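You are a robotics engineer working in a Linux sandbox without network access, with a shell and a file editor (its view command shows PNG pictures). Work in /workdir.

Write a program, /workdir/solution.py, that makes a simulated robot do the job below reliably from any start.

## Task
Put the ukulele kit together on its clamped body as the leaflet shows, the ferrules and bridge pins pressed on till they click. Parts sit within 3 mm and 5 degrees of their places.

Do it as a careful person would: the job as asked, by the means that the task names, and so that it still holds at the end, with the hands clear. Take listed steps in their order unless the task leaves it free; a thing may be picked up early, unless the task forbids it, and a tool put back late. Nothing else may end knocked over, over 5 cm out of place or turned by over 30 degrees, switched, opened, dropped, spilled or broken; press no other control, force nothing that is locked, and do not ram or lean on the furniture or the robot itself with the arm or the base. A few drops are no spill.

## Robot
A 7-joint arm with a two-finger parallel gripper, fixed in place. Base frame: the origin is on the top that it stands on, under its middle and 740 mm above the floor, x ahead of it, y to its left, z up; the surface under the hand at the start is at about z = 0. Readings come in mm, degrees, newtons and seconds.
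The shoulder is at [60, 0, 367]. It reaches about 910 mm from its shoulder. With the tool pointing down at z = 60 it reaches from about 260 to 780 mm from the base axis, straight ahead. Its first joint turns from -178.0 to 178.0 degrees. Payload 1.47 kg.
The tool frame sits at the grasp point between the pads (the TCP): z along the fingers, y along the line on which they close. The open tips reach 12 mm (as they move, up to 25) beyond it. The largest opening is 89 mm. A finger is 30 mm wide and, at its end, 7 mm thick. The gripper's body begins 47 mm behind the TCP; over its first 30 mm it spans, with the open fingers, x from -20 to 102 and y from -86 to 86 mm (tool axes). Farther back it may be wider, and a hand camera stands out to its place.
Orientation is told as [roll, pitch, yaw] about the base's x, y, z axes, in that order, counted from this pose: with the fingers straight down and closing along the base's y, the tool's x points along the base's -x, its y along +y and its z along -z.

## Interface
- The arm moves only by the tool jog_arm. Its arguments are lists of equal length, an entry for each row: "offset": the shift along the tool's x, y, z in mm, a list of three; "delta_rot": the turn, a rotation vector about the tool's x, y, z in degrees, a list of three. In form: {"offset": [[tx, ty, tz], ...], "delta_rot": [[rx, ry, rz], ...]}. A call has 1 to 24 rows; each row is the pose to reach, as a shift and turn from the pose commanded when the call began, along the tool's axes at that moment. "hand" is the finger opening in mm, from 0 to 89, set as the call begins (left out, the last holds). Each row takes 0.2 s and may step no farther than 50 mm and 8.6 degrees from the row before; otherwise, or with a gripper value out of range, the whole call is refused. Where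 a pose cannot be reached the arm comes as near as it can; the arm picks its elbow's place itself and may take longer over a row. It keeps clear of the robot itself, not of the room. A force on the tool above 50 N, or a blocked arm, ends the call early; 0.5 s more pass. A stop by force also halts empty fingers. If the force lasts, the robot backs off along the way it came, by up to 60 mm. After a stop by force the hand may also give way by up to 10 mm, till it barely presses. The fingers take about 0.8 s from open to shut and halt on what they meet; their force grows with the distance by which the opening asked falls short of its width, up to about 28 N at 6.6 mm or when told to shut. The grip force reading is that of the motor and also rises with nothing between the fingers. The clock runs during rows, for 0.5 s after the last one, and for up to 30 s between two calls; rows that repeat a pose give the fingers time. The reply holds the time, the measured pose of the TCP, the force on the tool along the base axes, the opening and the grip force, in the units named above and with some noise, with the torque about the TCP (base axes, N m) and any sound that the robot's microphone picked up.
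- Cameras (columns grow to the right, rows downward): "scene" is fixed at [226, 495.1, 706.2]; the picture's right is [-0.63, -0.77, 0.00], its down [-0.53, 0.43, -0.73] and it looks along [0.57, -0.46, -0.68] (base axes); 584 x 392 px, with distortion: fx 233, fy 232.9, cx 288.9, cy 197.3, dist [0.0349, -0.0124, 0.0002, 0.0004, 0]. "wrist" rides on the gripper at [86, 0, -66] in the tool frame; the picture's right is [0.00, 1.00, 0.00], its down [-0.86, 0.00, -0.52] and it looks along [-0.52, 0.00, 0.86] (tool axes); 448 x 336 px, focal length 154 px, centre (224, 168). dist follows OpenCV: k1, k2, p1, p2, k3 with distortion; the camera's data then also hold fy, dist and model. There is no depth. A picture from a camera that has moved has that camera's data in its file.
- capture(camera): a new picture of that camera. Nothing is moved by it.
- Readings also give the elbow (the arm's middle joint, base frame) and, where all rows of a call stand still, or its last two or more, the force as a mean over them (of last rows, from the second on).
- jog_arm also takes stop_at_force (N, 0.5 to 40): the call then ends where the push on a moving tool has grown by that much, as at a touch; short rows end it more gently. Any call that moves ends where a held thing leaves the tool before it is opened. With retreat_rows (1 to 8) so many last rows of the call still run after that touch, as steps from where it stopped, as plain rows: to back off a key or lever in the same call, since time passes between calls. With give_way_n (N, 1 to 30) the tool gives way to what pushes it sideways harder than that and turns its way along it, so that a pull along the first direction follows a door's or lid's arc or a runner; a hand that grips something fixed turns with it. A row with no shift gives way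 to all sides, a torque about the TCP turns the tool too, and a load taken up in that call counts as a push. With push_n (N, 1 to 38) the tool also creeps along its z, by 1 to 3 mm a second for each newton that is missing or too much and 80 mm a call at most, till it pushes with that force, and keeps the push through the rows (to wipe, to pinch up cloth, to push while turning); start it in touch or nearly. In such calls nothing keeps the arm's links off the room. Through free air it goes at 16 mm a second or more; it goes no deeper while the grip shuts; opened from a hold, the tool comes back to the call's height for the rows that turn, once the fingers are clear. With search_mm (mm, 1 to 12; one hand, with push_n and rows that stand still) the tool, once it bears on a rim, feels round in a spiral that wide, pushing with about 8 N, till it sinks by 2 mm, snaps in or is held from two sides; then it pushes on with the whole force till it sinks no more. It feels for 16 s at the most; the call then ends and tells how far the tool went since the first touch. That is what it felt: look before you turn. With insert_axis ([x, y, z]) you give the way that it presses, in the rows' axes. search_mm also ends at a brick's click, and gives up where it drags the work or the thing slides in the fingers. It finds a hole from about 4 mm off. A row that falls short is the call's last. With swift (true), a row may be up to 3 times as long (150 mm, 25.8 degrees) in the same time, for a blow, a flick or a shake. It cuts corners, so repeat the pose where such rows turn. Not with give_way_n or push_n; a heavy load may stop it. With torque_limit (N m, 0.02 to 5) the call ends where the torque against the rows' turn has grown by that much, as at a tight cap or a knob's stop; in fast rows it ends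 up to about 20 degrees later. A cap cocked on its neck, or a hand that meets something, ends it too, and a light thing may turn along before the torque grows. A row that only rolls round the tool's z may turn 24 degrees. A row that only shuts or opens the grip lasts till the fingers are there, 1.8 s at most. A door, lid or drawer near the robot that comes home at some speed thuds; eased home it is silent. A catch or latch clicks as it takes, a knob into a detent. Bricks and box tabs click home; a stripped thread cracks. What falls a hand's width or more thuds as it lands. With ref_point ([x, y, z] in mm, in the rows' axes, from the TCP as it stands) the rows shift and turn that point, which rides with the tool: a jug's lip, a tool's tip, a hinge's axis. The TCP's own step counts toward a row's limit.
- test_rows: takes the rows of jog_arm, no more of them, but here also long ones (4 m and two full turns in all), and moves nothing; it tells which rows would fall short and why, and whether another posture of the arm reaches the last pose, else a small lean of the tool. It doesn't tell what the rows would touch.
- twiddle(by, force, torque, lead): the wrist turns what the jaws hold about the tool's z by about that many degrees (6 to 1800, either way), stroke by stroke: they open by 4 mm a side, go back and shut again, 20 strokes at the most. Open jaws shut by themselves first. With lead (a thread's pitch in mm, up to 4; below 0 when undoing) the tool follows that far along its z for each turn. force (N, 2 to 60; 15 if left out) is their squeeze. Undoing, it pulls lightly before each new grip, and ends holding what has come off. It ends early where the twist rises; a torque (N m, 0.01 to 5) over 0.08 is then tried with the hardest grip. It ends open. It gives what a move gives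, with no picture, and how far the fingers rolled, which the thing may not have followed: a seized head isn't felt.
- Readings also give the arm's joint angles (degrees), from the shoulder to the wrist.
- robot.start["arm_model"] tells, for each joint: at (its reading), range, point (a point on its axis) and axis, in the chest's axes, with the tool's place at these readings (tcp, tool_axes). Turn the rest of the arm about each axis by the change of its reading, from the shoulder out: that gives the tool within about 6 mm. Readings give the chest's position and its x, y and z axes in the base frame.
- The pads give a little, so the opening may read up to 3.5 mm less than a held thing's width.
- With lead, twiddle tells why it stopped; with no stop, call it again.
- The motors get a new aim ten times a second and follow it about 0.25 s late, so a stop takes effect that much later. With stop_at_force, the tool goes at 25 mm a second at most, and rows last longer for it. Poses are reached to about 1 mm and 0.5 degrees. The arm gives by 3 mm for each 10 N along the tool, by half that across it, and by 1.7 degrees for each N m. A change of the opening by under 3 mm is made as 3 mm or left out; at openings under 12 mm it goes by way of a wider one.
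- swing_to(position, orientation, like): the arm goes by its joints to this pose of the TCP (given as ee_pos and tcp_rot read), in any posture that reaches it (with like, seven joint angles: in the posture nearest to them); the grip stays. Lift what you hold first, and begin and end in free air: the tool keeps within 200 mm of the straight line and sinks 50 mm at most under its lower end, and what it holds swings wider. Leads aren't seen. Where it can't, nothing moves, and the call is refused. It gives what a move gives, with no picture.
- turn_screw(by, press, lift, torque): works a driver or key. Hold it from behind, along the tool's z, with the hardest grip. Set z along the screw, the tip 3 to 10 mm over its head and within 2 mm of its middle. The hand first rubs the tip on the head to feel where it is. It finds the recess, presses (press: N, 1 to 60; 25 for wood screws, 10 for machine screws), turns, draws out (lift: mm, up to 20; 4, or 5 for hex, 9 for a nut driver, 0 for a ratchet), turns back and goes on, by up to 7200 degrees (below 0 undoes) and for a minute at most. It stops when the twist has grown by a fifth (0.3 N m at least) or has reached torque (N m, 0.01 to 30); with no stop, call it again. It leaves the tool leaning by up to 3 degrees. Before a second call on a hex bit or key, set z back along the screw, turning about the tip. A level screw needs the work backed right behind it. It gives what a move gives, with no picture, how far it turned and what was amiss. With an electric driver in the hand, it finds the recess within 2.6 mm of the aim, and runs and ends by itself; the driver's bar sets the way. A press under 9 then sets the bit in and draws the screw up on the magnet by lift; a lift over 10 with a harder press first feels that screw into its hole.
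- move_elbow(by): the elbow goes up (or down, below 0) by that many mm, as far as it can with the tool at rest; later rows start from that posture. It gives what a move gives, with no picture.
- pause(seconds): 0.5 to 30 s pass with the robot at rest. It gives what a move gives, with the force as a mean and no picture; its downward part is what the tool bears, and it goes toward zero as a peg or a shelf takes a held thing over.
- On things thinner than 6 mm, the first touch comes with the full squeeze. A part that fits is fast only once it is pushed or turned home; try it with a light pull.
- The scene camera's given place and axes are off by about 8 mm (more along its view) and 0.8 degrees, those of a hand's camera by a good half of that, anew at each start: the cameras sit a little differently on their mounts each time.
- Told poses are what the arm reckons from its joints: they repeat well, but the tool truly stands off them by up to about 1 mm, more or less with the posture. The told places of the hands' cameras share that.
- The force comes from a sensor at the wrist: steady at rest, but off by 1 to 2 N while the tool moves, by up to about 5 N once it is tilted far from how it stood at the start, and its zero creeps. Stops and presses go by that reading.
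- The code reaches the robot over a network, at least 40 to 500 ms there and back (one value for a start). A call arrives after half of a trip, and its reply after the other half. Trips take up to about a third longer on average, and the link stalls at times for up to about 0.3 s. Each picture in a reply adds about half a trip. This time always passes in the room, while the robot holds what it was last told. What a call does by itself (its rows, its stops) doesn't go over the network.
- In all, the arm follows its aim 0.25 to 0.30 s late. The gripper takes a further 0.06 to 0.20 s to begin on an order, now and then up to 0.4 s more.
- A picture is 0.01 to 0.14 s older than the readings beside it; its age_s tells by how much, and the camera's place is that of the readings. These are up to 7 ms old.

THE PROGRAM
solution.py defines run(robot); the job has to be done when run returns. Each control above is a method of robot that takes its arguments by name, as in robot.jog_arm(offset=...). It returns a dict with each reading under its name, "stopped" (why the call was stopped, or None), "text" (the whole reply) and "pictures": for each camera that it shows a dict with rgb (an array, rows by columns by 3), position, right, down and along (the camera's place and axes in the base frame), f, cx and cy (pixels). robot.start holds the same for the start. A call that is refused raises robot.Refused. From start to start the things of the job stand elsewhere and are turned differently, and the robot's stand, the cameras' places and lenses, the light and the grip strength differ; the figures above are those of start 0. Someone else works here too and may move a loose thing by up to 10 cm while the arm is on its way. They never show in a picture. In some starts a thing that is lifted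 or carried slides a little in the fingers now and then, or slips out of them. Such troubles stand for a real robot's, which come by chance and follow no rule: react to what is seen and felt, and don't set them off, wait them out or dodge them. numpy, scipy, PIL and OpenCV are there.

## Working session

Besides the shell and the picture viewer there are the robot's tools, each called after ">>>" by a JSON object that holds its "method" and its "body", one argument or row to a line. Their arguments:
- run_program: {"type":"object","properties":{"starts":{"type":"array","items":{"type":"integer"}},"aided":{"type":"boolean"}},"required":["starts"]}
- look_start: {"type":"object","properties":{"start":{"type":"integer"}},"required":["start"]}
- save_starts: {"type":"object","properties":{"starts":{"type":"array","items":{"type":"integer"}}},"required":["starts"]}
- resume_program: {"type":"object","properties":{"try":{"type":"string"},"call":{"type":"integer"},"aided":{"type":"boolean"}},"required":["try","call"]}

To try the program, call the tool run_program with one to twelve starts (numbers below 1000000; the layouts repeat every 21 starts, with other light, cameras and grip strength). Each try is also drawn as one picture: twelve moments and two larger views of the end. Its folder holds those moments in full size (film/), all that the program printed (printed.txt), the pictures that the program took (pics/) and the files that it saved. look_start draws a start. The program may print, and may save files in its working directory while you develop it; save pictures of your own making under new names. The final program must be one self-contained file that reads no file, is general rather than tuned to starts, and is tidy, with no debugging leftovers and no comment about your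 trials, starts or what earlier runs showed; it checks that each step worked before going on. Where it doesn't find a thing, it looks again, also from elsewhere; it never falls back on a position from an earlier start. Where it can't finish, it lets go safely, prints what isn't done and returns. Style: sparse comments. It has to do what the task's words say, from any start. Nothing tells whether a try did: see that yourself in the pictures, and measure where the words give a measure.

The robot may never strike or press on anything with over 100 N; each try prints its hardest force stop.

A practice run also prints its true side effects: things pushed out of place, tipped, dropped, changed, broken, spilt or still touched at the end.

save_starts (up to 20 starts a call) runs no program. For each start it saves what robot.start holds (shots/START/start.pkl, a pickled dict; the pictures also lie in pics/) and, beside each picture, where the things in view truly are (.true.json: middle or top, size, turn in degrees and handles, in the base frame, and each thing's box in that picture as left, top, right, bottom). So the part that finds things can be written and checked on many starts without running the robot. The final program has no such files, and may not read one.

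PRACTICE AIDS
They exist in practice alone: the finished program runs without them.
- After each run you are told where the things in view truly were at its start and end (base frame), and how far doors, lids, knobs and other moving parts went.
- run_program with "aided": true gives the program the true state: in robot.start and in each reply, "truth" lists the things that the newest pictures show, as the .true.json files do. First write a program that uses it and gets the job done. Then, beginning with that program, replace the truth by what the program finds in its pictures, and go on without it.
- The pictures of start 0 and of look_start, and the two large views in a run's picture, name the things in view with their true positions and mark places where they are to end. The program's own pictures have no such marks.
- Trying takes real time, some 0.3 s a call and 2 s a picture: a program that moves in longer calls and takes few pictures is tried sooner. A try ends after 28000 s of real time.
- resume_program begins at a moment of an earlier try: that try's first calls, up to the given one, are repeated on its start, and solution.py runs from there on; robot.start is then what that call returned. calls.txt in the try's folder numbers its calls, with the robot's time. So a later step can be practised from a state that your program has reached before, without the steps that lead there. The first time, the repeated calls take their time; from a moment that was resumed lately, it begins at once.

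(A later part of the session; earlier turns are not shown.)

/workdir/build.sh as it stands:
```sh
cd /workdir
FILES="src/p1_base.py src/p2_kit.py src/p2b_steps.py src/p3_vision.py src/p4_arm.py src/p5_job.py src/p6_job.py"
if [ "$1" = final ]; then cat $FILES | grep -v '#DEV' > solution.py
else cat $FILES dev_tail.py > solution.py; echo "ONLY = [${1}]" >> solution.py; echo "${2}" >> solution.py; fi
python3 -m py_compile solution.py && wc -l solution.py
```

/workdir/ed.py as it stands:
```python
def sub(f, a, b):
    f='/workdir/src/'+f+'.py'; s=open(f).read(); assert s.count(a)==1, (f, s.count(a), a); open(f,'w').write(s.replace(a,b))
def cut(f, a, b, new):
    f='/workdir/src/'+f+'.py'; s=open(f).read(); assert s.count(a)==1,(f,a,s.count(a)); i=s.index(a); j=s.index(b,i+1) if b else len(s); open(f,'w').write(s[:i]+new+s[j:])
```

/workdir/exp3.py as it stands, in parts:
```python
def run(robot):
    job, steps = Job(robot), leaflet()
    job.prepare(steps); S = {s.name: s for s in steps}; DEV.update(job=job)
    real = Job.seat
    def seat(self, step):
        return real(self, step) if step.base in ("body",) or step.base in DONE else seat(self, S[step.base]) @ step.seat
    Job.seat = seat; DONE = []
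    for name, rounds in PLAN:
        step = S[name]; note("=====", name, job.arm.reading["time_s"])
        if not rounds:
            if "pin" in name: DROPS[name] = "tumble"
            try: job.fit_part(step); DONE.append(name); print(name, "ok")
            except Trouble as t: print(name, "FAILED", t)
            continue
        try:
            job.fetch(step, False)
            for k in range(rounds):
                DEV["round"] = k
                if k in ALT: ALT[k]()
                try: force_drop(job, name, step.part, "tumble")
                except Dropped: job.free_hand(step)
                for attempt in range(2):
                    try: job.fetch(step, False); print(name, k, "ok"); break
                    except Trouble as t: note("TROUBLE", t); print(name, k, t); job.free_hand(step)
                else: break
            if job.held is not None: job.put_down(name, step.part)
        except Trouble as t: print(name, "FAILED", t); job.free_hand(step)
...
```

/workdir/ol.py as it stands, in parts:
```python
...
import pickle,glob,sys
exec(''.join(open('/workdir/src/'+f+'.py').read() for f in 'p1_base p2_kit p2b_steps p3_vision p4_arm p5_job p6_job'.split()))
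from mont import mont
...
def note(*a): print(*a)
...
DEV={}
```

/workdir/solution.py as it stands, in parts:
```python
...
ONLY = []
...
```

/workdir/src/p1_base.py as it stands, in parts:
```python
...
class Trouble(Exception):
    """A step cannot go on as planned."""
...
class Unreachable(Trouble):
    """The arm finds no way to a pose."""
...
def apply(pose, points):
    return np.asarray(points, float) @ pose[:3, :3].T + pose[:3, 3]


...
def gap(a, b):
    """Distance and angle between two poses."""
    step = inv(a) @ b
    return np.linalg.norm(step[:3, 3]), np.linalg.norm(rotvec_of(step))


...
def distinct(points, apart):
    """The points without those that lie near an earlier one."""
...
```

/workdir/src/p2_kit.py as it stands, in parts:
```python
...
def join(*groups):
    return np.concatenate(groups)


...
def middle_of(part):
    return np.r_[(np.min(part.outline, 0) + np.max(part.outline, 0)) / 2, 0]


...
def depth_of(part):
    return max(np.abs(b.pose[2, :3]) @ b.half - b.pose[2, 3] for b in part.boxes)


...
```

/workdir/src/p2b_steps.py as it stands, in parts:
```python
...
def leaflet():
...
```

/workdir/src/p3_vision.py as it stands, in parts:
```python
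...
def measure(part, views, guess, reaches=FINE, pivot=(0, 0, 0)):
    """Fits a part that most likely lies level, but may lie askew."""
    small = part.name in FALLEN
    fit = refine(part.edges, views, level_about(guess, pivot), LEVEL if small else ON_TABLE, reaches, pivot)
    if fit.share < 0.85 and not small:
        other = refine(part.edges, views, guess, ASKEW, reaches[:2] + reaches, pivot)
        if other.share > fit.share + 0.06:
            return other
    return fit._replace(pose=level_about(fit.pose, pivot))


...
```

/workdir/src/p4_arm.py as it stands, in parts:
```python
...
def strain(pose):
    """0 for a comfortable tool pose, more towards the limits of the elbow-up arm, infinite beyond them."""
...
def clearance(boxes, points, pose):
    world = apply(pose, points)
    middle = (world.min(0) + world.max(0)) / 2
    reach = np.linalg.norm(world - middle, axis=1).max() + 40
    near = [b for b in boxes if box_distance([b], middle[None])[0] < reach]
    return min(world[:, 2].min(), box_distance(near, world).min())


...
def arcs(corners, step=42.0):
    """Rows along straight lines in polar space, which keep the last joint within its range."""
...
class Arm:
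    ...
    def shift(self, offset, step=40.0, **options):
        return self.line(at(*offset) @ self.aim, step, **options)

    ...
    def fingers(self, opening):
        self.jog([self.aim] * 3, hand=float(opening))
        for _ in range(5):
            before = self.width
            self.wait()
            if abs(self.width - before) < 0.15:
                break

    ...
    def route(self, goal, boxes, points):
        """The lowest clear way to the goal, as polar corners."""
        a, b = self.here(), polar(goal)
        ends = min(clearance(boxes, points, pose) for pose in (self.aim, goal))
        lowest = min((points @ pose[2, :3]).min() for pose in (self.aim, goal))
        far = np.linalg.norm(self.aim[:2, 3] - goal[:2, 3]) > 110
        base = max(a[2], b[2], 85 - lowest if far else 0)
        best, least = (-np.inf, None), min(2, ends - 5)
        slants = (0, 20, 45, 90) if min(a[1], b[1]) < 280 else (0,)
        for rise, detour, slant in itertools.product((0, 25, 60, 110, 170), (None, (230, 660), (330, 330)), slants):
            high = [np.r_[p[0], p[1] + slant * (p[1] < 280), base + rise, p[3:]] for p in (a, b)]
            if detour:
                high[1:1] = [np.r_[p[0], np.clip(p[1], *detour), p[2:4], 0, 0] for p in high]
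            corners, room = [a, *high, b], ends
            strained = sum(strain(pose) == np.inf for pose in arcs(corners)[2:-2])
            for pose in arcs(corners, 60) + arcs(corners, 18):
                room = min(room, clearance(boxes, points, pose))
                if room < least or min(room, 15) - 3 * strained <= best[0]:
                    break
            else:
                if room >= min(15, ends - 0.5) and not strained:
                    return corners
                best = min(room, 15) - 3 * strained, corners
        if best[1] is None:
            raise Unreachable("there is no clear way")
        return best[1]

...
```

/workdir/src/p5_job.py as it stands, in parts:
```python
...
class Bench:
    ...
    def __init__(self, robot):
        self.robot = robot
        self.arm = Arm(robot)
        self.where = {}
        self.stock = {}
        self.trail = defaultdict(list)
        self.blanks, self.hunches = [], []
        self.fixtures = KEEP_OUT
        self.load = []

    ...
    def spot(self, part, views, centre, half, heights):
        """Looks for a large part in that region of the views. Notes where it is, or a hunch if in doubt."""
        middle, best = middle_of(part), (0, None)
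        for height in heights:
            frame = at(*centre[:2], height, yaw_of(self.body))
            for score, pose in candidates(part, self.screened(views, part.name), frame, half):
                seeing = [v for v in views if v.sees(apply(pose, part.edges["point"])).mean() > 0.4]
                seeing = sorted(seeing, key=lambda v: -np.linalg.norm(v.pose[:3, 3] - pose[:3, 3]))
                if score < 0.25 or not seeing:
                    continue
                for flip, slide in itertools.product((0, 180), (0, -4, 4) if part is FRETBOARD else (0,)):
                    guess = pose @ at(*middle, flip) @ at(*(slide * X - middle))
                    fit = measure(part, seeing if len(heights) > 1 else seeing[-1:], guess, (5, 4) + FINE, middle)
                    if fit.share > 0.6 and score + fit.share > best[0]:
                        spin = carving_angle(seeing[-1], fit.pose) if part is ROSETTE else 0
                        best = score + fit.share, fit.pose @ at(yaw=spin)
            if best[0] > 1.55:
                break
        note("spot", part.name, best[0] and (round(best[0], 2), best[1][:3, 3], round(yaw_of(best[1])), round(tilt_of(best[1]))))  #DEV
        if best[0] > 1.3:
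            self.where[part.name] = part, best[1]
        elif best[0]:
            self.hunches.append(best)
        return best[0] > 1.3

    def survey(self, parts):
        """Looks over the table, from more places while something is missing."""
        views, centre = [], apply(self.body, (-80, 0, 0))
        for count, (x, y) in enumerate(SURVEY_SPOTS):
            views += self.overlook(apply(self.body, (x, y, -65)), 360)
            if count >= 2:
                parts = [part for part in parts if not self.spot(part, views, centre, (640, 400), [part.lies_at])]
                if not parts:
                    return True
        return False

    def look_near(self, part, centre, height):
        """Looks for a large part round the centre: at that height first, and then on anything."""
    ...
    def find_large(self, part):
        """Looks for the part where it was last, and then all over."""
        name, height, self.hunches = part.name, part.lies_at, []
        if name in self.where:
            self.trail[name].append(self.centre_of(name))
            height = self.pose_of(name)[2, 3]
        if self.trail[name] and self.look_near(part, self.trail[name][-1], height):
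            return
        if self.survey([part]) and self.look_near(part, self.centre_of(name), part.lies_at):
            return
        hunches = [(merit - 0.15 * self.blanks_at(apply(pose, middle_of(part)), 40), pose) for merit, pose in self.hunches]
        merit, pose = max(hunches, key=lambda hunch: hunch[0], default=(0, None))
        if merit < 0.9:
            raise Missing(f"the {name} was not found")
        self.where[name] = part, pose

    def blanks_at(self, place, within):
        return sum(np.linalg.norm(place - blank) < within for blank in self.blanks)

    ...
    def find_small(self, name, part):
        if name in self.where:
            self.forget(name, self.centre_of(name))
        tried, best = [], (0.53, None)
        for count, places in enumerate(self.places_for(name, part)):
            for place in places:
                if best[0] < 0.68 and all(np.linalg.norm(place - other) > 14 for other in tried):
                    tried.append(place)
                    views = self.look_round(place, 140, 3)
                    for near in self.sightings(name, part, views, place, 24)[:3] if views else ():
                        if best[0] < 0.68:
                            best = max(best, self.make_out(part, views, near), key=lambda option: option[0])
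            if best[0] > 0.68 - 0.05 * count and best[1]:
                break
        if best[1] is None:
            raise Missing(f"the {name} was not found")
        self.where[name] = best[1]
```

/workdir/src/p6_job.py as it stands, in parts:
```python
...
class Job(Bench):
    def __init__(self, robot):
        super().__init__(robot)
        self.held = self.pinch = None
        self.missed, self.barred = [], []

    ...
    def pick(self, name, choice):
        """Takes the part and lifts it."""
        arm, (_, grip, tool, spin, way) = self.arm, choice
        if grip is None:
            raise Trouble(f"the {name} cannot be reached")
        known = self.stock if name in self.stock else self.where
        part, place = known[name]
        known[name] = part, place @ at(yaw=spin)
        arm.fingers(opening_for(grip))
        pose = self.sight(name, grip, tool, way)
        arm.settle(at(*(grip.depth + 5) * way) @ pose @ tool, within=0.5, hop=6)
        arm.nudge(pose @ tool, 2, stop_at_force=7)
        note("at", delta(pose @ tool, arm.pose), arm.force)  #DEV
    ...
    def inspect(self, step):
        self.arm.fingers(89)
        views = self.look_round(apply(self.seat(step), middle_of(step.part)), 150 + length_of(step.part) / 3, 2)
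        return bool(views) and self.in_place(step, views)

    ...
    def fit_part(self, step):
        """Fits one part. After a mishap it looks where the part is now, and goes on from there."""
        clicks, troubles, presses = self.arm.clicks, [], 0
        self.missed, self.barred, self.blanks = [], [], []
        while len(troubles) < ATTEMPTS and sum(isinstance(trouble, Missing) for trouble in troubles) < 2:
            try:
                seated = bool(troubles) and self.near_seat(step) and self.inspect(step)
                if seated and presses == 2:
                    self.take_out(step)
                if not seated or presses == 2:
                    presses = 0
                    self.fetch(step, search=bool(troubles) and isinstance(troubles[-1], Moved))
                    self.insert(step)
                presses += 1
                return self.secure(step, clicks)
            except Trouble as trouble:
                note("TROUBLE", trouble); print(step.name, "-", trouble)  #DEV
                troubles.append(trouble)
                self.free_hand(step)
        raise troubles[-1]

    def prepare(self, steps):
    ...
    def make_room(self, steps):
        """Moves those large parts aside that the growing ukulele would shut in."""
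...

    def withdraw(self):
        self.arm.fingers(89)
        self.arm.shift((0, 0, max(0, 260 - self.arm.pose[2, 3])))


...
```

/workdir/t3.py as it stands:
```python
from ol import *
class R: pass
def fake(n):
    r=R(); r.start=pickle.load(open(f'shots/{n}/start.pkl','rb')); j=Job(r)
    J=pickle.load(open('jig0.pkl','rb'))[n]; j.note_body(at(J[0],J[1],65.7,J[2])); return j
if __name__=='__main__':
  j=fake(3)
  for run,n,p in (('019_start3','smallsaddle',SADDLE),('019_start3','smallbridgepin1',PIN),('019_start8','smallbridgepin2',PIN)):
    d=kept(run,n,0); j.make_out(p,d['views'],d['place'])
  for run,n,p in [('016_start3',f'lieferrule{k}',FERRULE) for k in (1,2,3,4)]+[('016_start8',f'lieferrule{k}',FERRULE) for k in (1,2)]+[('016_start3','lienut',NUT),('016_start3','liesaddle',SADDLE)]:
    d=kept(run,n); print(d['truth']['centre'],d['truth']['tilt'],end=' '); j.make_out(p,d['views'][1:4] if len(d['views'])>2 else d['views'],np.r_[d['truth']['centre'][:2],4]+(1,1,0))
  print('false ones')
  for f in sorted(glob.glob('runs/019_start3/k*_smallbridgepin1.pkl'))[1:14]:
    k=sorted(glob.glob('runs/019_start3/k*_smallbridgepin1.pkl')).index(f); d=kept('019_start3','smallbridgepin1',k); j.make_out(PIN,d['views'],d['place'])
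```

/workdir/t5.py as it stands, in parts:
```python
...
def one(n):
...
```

View /workdir/v/a.png

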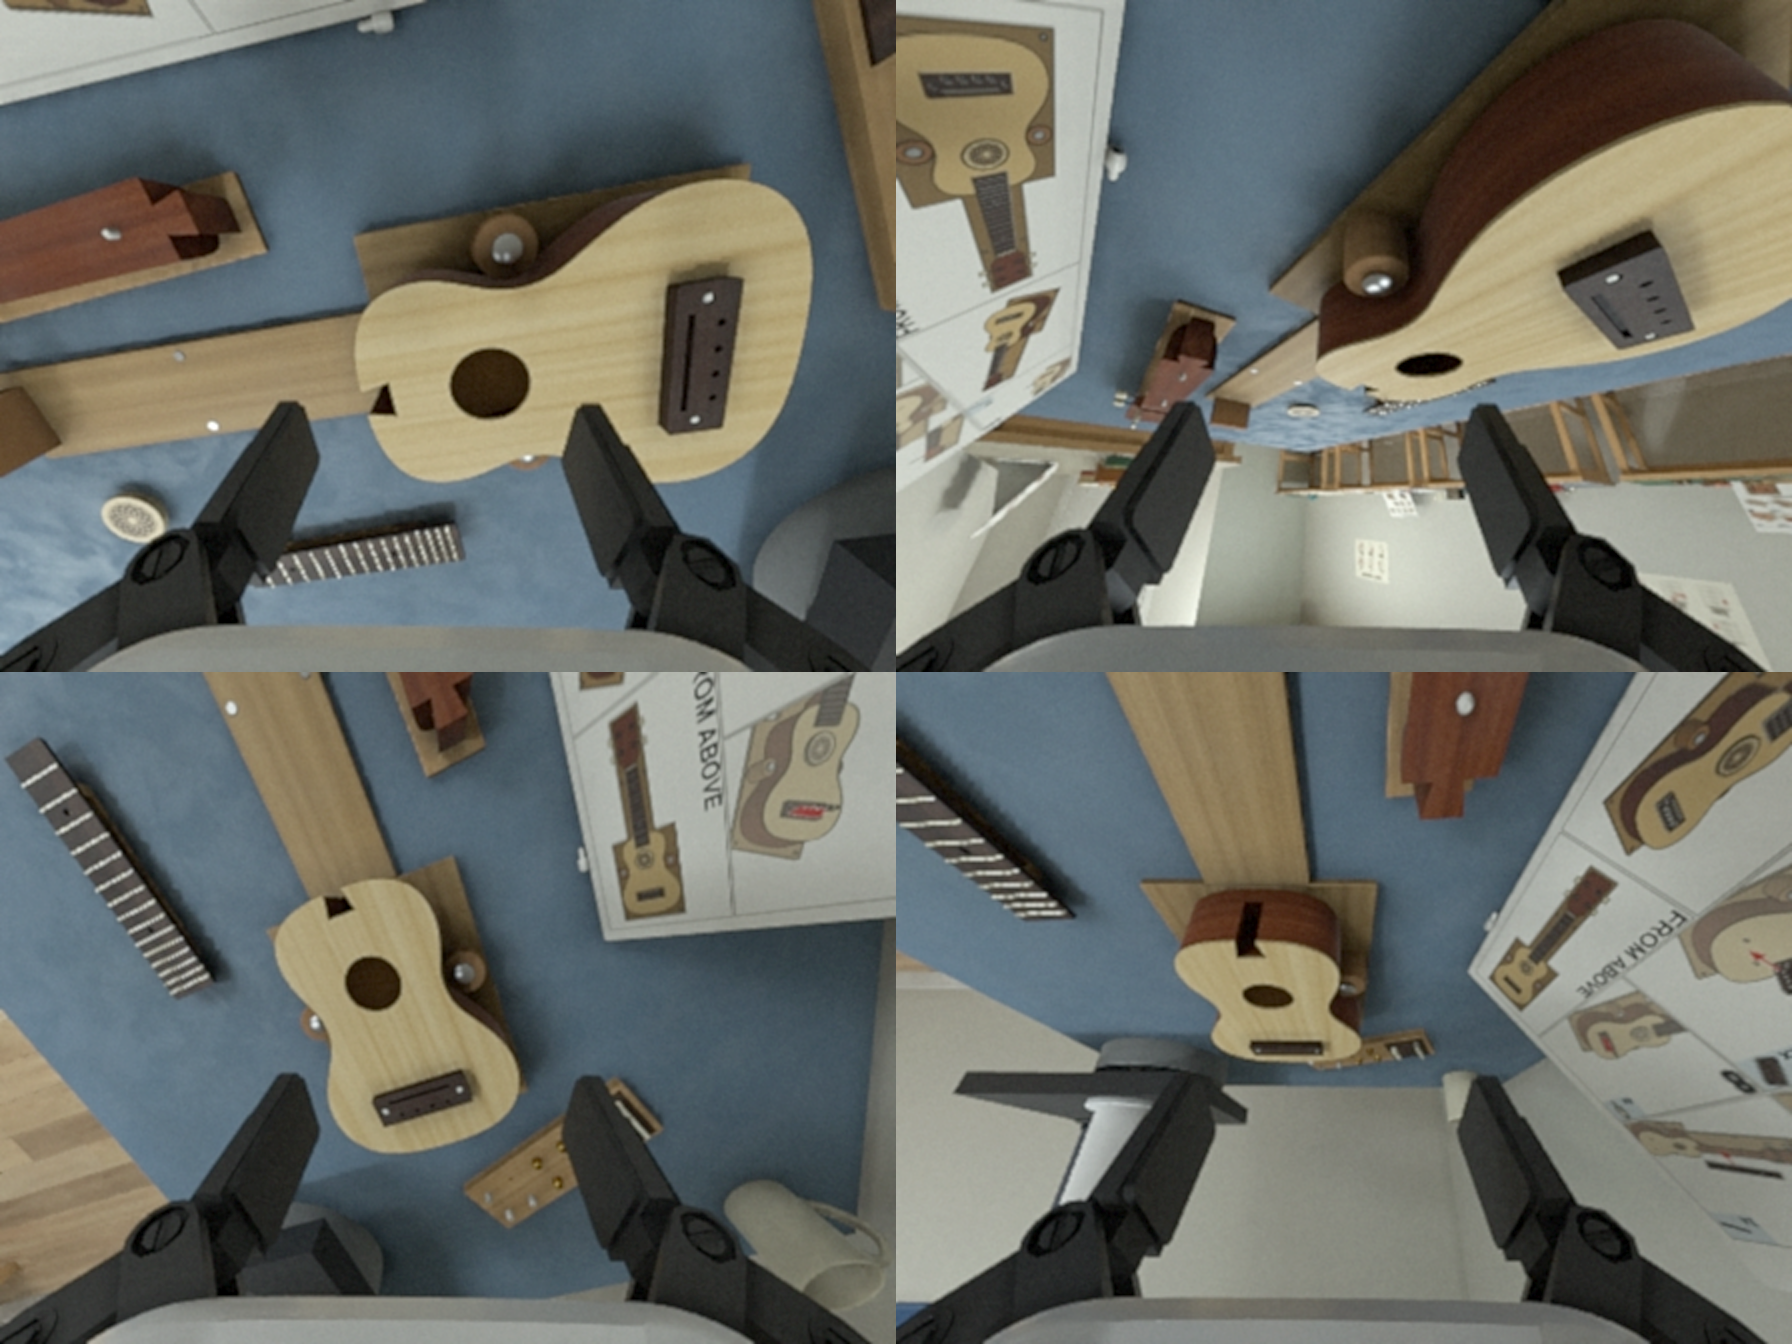

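```bash
cd /workdir; cat > e1.py <<'E'
from ed import *
cut('p4_arm', '        ends = min(clearance(boxes, points, pose) for pose in (self.aim, goal))', '        if best[1] is None:\n            raise Unreachable("there is no clear way")',
'''        ends = [(pose, clearance(boxes, points, pose)) for pose in (self.aim, goal)]
        lowest = min((points @ pose[2, :3]).min() for pose in (self.aim, goal))
        far = np.linalg.norm(self.aim[:2, 3] - goal[:2, 3]) > 110
        base = max(a[2], b[2], 85 - lowest if far else 0)
        best, least = (-np.inf, None), min(2, *(room - 5 for _, room in ends))

        def wanted(pose):
            """The room to keep: little straight above a tight end, and more away from it."""
            return min(15, *(room + 0.3 * (np.hypot(*(pose - end)[:2, 3]) + gap(pose, end)[1]) for end, room in ends))

        slants = (0, 20, 45, 90) if min(a[1], b[1]) < 280 else (0,)
        for rise, detour, slant in itertools.product((0, 25, 60, 110, 170), (None, (230, 660), (330, 330)), slants):
            high = [np.r_[p[0], p[1] + slant * (p[1] < 280), base + rise, p[3:]] for p in (a, b)]
            if detour:
                high[1:1] = [np.r_[p[0], np.clip(p[1], *detour), p[2:4], 0, 0] for p in high]
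            corners, margin = [a, *high, b], 0
            strained = sum(strain(pose) == np.inf for pose in arcs(corners)[2:-2])
            for pose in arcs(corners, 60) + arcs(corners, 18):
                room = clearance(boxes, points, pose)
                margin = min(margin, room - wanted(pose))
                if room < least or margin - 3 * strained <= best[0]:
                    break
            else:
                if margin > -1 and not strained:
                    return corners
                best = margin - 3 * strained, corners
''')
sub('p3_vision', '''        if other.share > fit.share + 0.06:
            return other''', '''        if other.share > fit.share + 0.06 and apply(other.pose, middle_of(part))[2] > depth_of(part) - 3:
            return other''')
sub('p5_job', '''                parts = [part for part in parts if not self.spot(part, views, centre, (640, 400), [part.lies_at])]
''', '''                parts = [part for part in parts if not self.spot(part, views, centre, (640, 400), [part.lies_at])
                         and not self.follow_hunch(part)]
''')
sub('p5_job', '''    def survey(self, parts):''', '''    def follow_hunch(self, part):
        """Takes a closer look at the latest hunch, unless it has had one."""
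        places = [apply(pose, middle_of(part)) for _, pose in self.hunches[part.name]]
        fresh = len(distinct(places, 60)) > len(distinct(places[:-1], 60))
        return fresh and self.look_near(part, places[-1], part.lies_at)

    def survey(self, parts):''')
sub('p5_job', 'self.blanks, self.hunches = [], []', 'self.hunches = defaultdict(list)\n        self.blanks = []')
sub('p5_job', 'self.hunches.append(best)', 'self.hunches[part.name].append(best)')
sub('p5_job', '''        name, height, self.hunches = part.name, part.lies_at, []
''', '''        name, height = part.name, part.lies_at
        self.hunches[name] = []
''')
sub('p5_job', '''        hunches = [(merit - 0.15 * self.blanks_at(apply(pose, middle_of(part)), 40), pose) for merit, pose in self.hunches]
''', '''        hunches = [(merit - 0.15 * self.blanks_at(apply(pose, middle_of(part)), 40), pose)
                   for merit, pose in self.hunches[name]]
''')
sub('p6_job', 'raise Trouble(f"the {name} cannot be reached")', 'raise Unreachable(f"the {name} cannot be reached")')
sub('p6_job', 'search=bool(troubles) and isinstance(troubles[-1], Moved))', 'search=bool(troubles) and isinstance(troubles[-1], (Moved, Unreachable)))')
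cut('p6_job', '    def withdraw(self):', None, '') if False else None
s=open('src/p6_job.py').read()
s=s[:s.index('    def withdraw(self):')]+'''    def assemble(self, steps):
        for step in steps:
            if ONLY and step.name not in ONLY: continue  #DEV
            note("=====", step.name, self.arm.reading["time_s"]); DEV.update(step=step.name, job=self)  #DEV
            if step.base in self.undone:
                self.undone[step.name] = f"it needs the {step.base}"
                continue
            try:
                self.fit_part(step)
                del self.undone[step.name]
            except Trouble as trouble:
                self.undone[step.name] = str(trouble)

    def check_over(self, steps):
        """Looks once more at the loose parts that nothing covers, and fits again what has shifted."""
        bases = {step.base for step in steps}
        loose = [step for step in steps if not step.clicks and step.name not in bases and step.name not in self.undone]
        note("=====", "check", self.arm.reading["time_s"])  #DEV
        shifted = [step for step in loose if not self.inspect(step)]
        self.undone.update((step.name, "it is no longer in its place") for step in shifted)
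        self.assemble(shifted)

    def withdraw(self):
        self.arm.fingers(89)
        self.arm.shift((0, 0, max(0, 260 - self.arm.pose[2, 3])))


def run(robot):
    steps = leaflet()
    job = Job(robot, steps)
    try:
        job.prepare(steps)
        note("=====", "room", job.arm.reading["time_s"])  #DEV
        job.make_room(steps)
        job.assemble(steps)
        job.check_over(steps)
    except Trouble as trouble:
        print(f"Stopped: {trouble}.")
    with contextlib.suppress(Trouble):
        job.withdraw()
    for name, reason in job.undone.items():
        print(f"Not done: {name} ({reason}).")
    if not job.undone:
        print("The ukulele is put together.")
'''
s=s.replace('''    def __init__(self, robot):
        super().__init__(robot)
''','''    def __init__(self, robot, steps):
        super().__init__(robot)
        self.undone = {step.name: "not begun" for step in steps}
''')
open('src/p6_job.py','w').write(s)
E
cat ed.py; python3 e1.py; sed -i 's/job, steps = Job(robot), leaflet()/steps = leaflet(); job = Job(robot, steps)/' exp3.py; grep -n "Job(" t3.py t5.py exp*.py
```

```text
def sub(f, a, b):
    f='/workdir/src/'+f+'.py'; s=open(f).read(); assert s.count(a)==1, (f, s.count(a), a); open(f,'w').write(s.replace(a,b))
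def cut(f, a, b, new):
    f='/workdir/src/'+f+'.py'; s=open(f).read(); assert s.count(a)==1,(f,a,s.count(a)); i=s.index(a); j=s.index(b,i+1) if b else len(s); open(f,'w').write(s[:i]+new+s[j:])
t3.py:4:    r=R(); r.start=pickle.load(open(f'shots/{n}/start.pkl','rb')); j=Job(r)
exp1.py:2:    job, steps = Job(robot), leaflet()
exp3.py:3:    steps = leaflet(); job = Job(robot, steps)
```

```bash
cd /workdir; cat > e1.py <<'E'
from ed import *
cut('p6_job', '    def assemble(self, steps):', None, '''    def assemble(self, steps):
        for step in steps:
            if ONLY and step.name not in ONLY: continue  #DEV
            note("=====", step.name, self.arm.reading["time_s"]); DEV.update(step=step.name, job=self)  #DEV
            self.fit_part(step)
            self.done.add(step.name)

    def check_over(self, steps):
        """Looks once more at the loose parts that nothing covers, and fits again what has shifted."""
        if ONLY: return  #DEV
        note("=====", "check", self.arm.reading["time_s"])  #DEV
        bases = {step.base for step in steps}
        shifted = [step for step in steps if not step.clicks and step.name not in bases and not self.inspect(step)]
        self.done -= {step.name for step in shifted}
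        self.assemble(shifted)

    def withdraw(self):
        self.arm.fingers(89)
        self.arm.shift((0, 0, max(0, 260 - self.arm.pose[2, 3])))


def run(robot):
    job, steps = Job(robot), leaflet()
    try:
        job.prepare(steps)
        note("=====", "room", job.arm.reading["time_s"])  #DEV
        job.make_room(steps)
        job.assemble(steps)
        job.check_over(steps)
    except Trouble as trouble:
        print(f"Stopped: {trouble}.")
    with contextlib.suppress(Trouble):
        job.withdraw()
    undone = [step.name for step in steps if step.name not in job.done]
    print(f"Not done: {', '.join(undone)}." if undone else "The ukulele is put together.")
''')
sub('p6_job','''    def __init__(self, robot, steps):
        super().__init__(robot)
        self.undone = {step.name: "not begun" for step in steps}
''','''    def __init__(self, robot):
        super().__init__(robot)
        self.done = set()
''')
E
python3 e1.py; sed -i 's/steps = leaflet(); job = Job(robot, steps)/job, steps = Job(robot), leaflet()/' exp3.py; timeout 500 python3 t5.py 2>&1 | tail -12; sh build.sh '' 'ATTEMPTS=5; DEV["short"]=1'
```

```text
 8  1.7  0.0  0.0  0.0  0.0  0.1  0.4  0.0  0.7  0.4  0.7  1.4  1.3  4.9
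 9  0.2  0.0  0.0  0.0  0.0  0.2  0.4  0.0  0.0  0.2  0.0  0.7  0.2  0.3
10  1.0  0.0  0.0  0.0  0.0  2.3  0.4  0.0  0.0  0.5  0.0  0.7  1.3  0.3
11  6.0  1.6  1.7  2.4  2.5  0.1 14.2/7.4 10.0/7.4  0.9  0.8  0.8  0.2  0.3 inf/20.9
12  0.5  0.5  0.0  0.1  0.0  0.1  0.4  0.0  0.0  0.9  0.4  1.4  0.7  0.3
13  0.1  0.0  1.5  0.0  1.6  1.8  1.6  2.6 26.3/17.6  0.0  0.9  0.0  0.9  3.2
14  0.1  0.0  2.1  0.0  1.9  1.9  0.5  2.6 inf/inf  0.0  1.4  0.8  2.3  0.3
15  0.8  0.0  0.0  0.0  0.0  0.0  0.4  0.0  0.0  0.4  0.0  0.7  0.7  0.3
16  1.5  0.0  0.0  0.0  0.0  0.1  0.4  0.1  0.2  0.0  0.0  0.4  0.1  3.6
17  0.0  0.0  0.0  0.0  0.0  5.6  0.4  0.0  0.0  0.0  0.0  0.2  0.0  0.2
18  0.4  0.0  0.0  0.0  0.0  0.3  0.4  0.0  0.0  0.6  0.4  1.3  0.9  0.3
19  0.4  0.5  0.1  0.0  0.0  0.7  0.4  0.0  0.0  1.2  0.7  1.7  1.2  0.3
2068 solution.py
```

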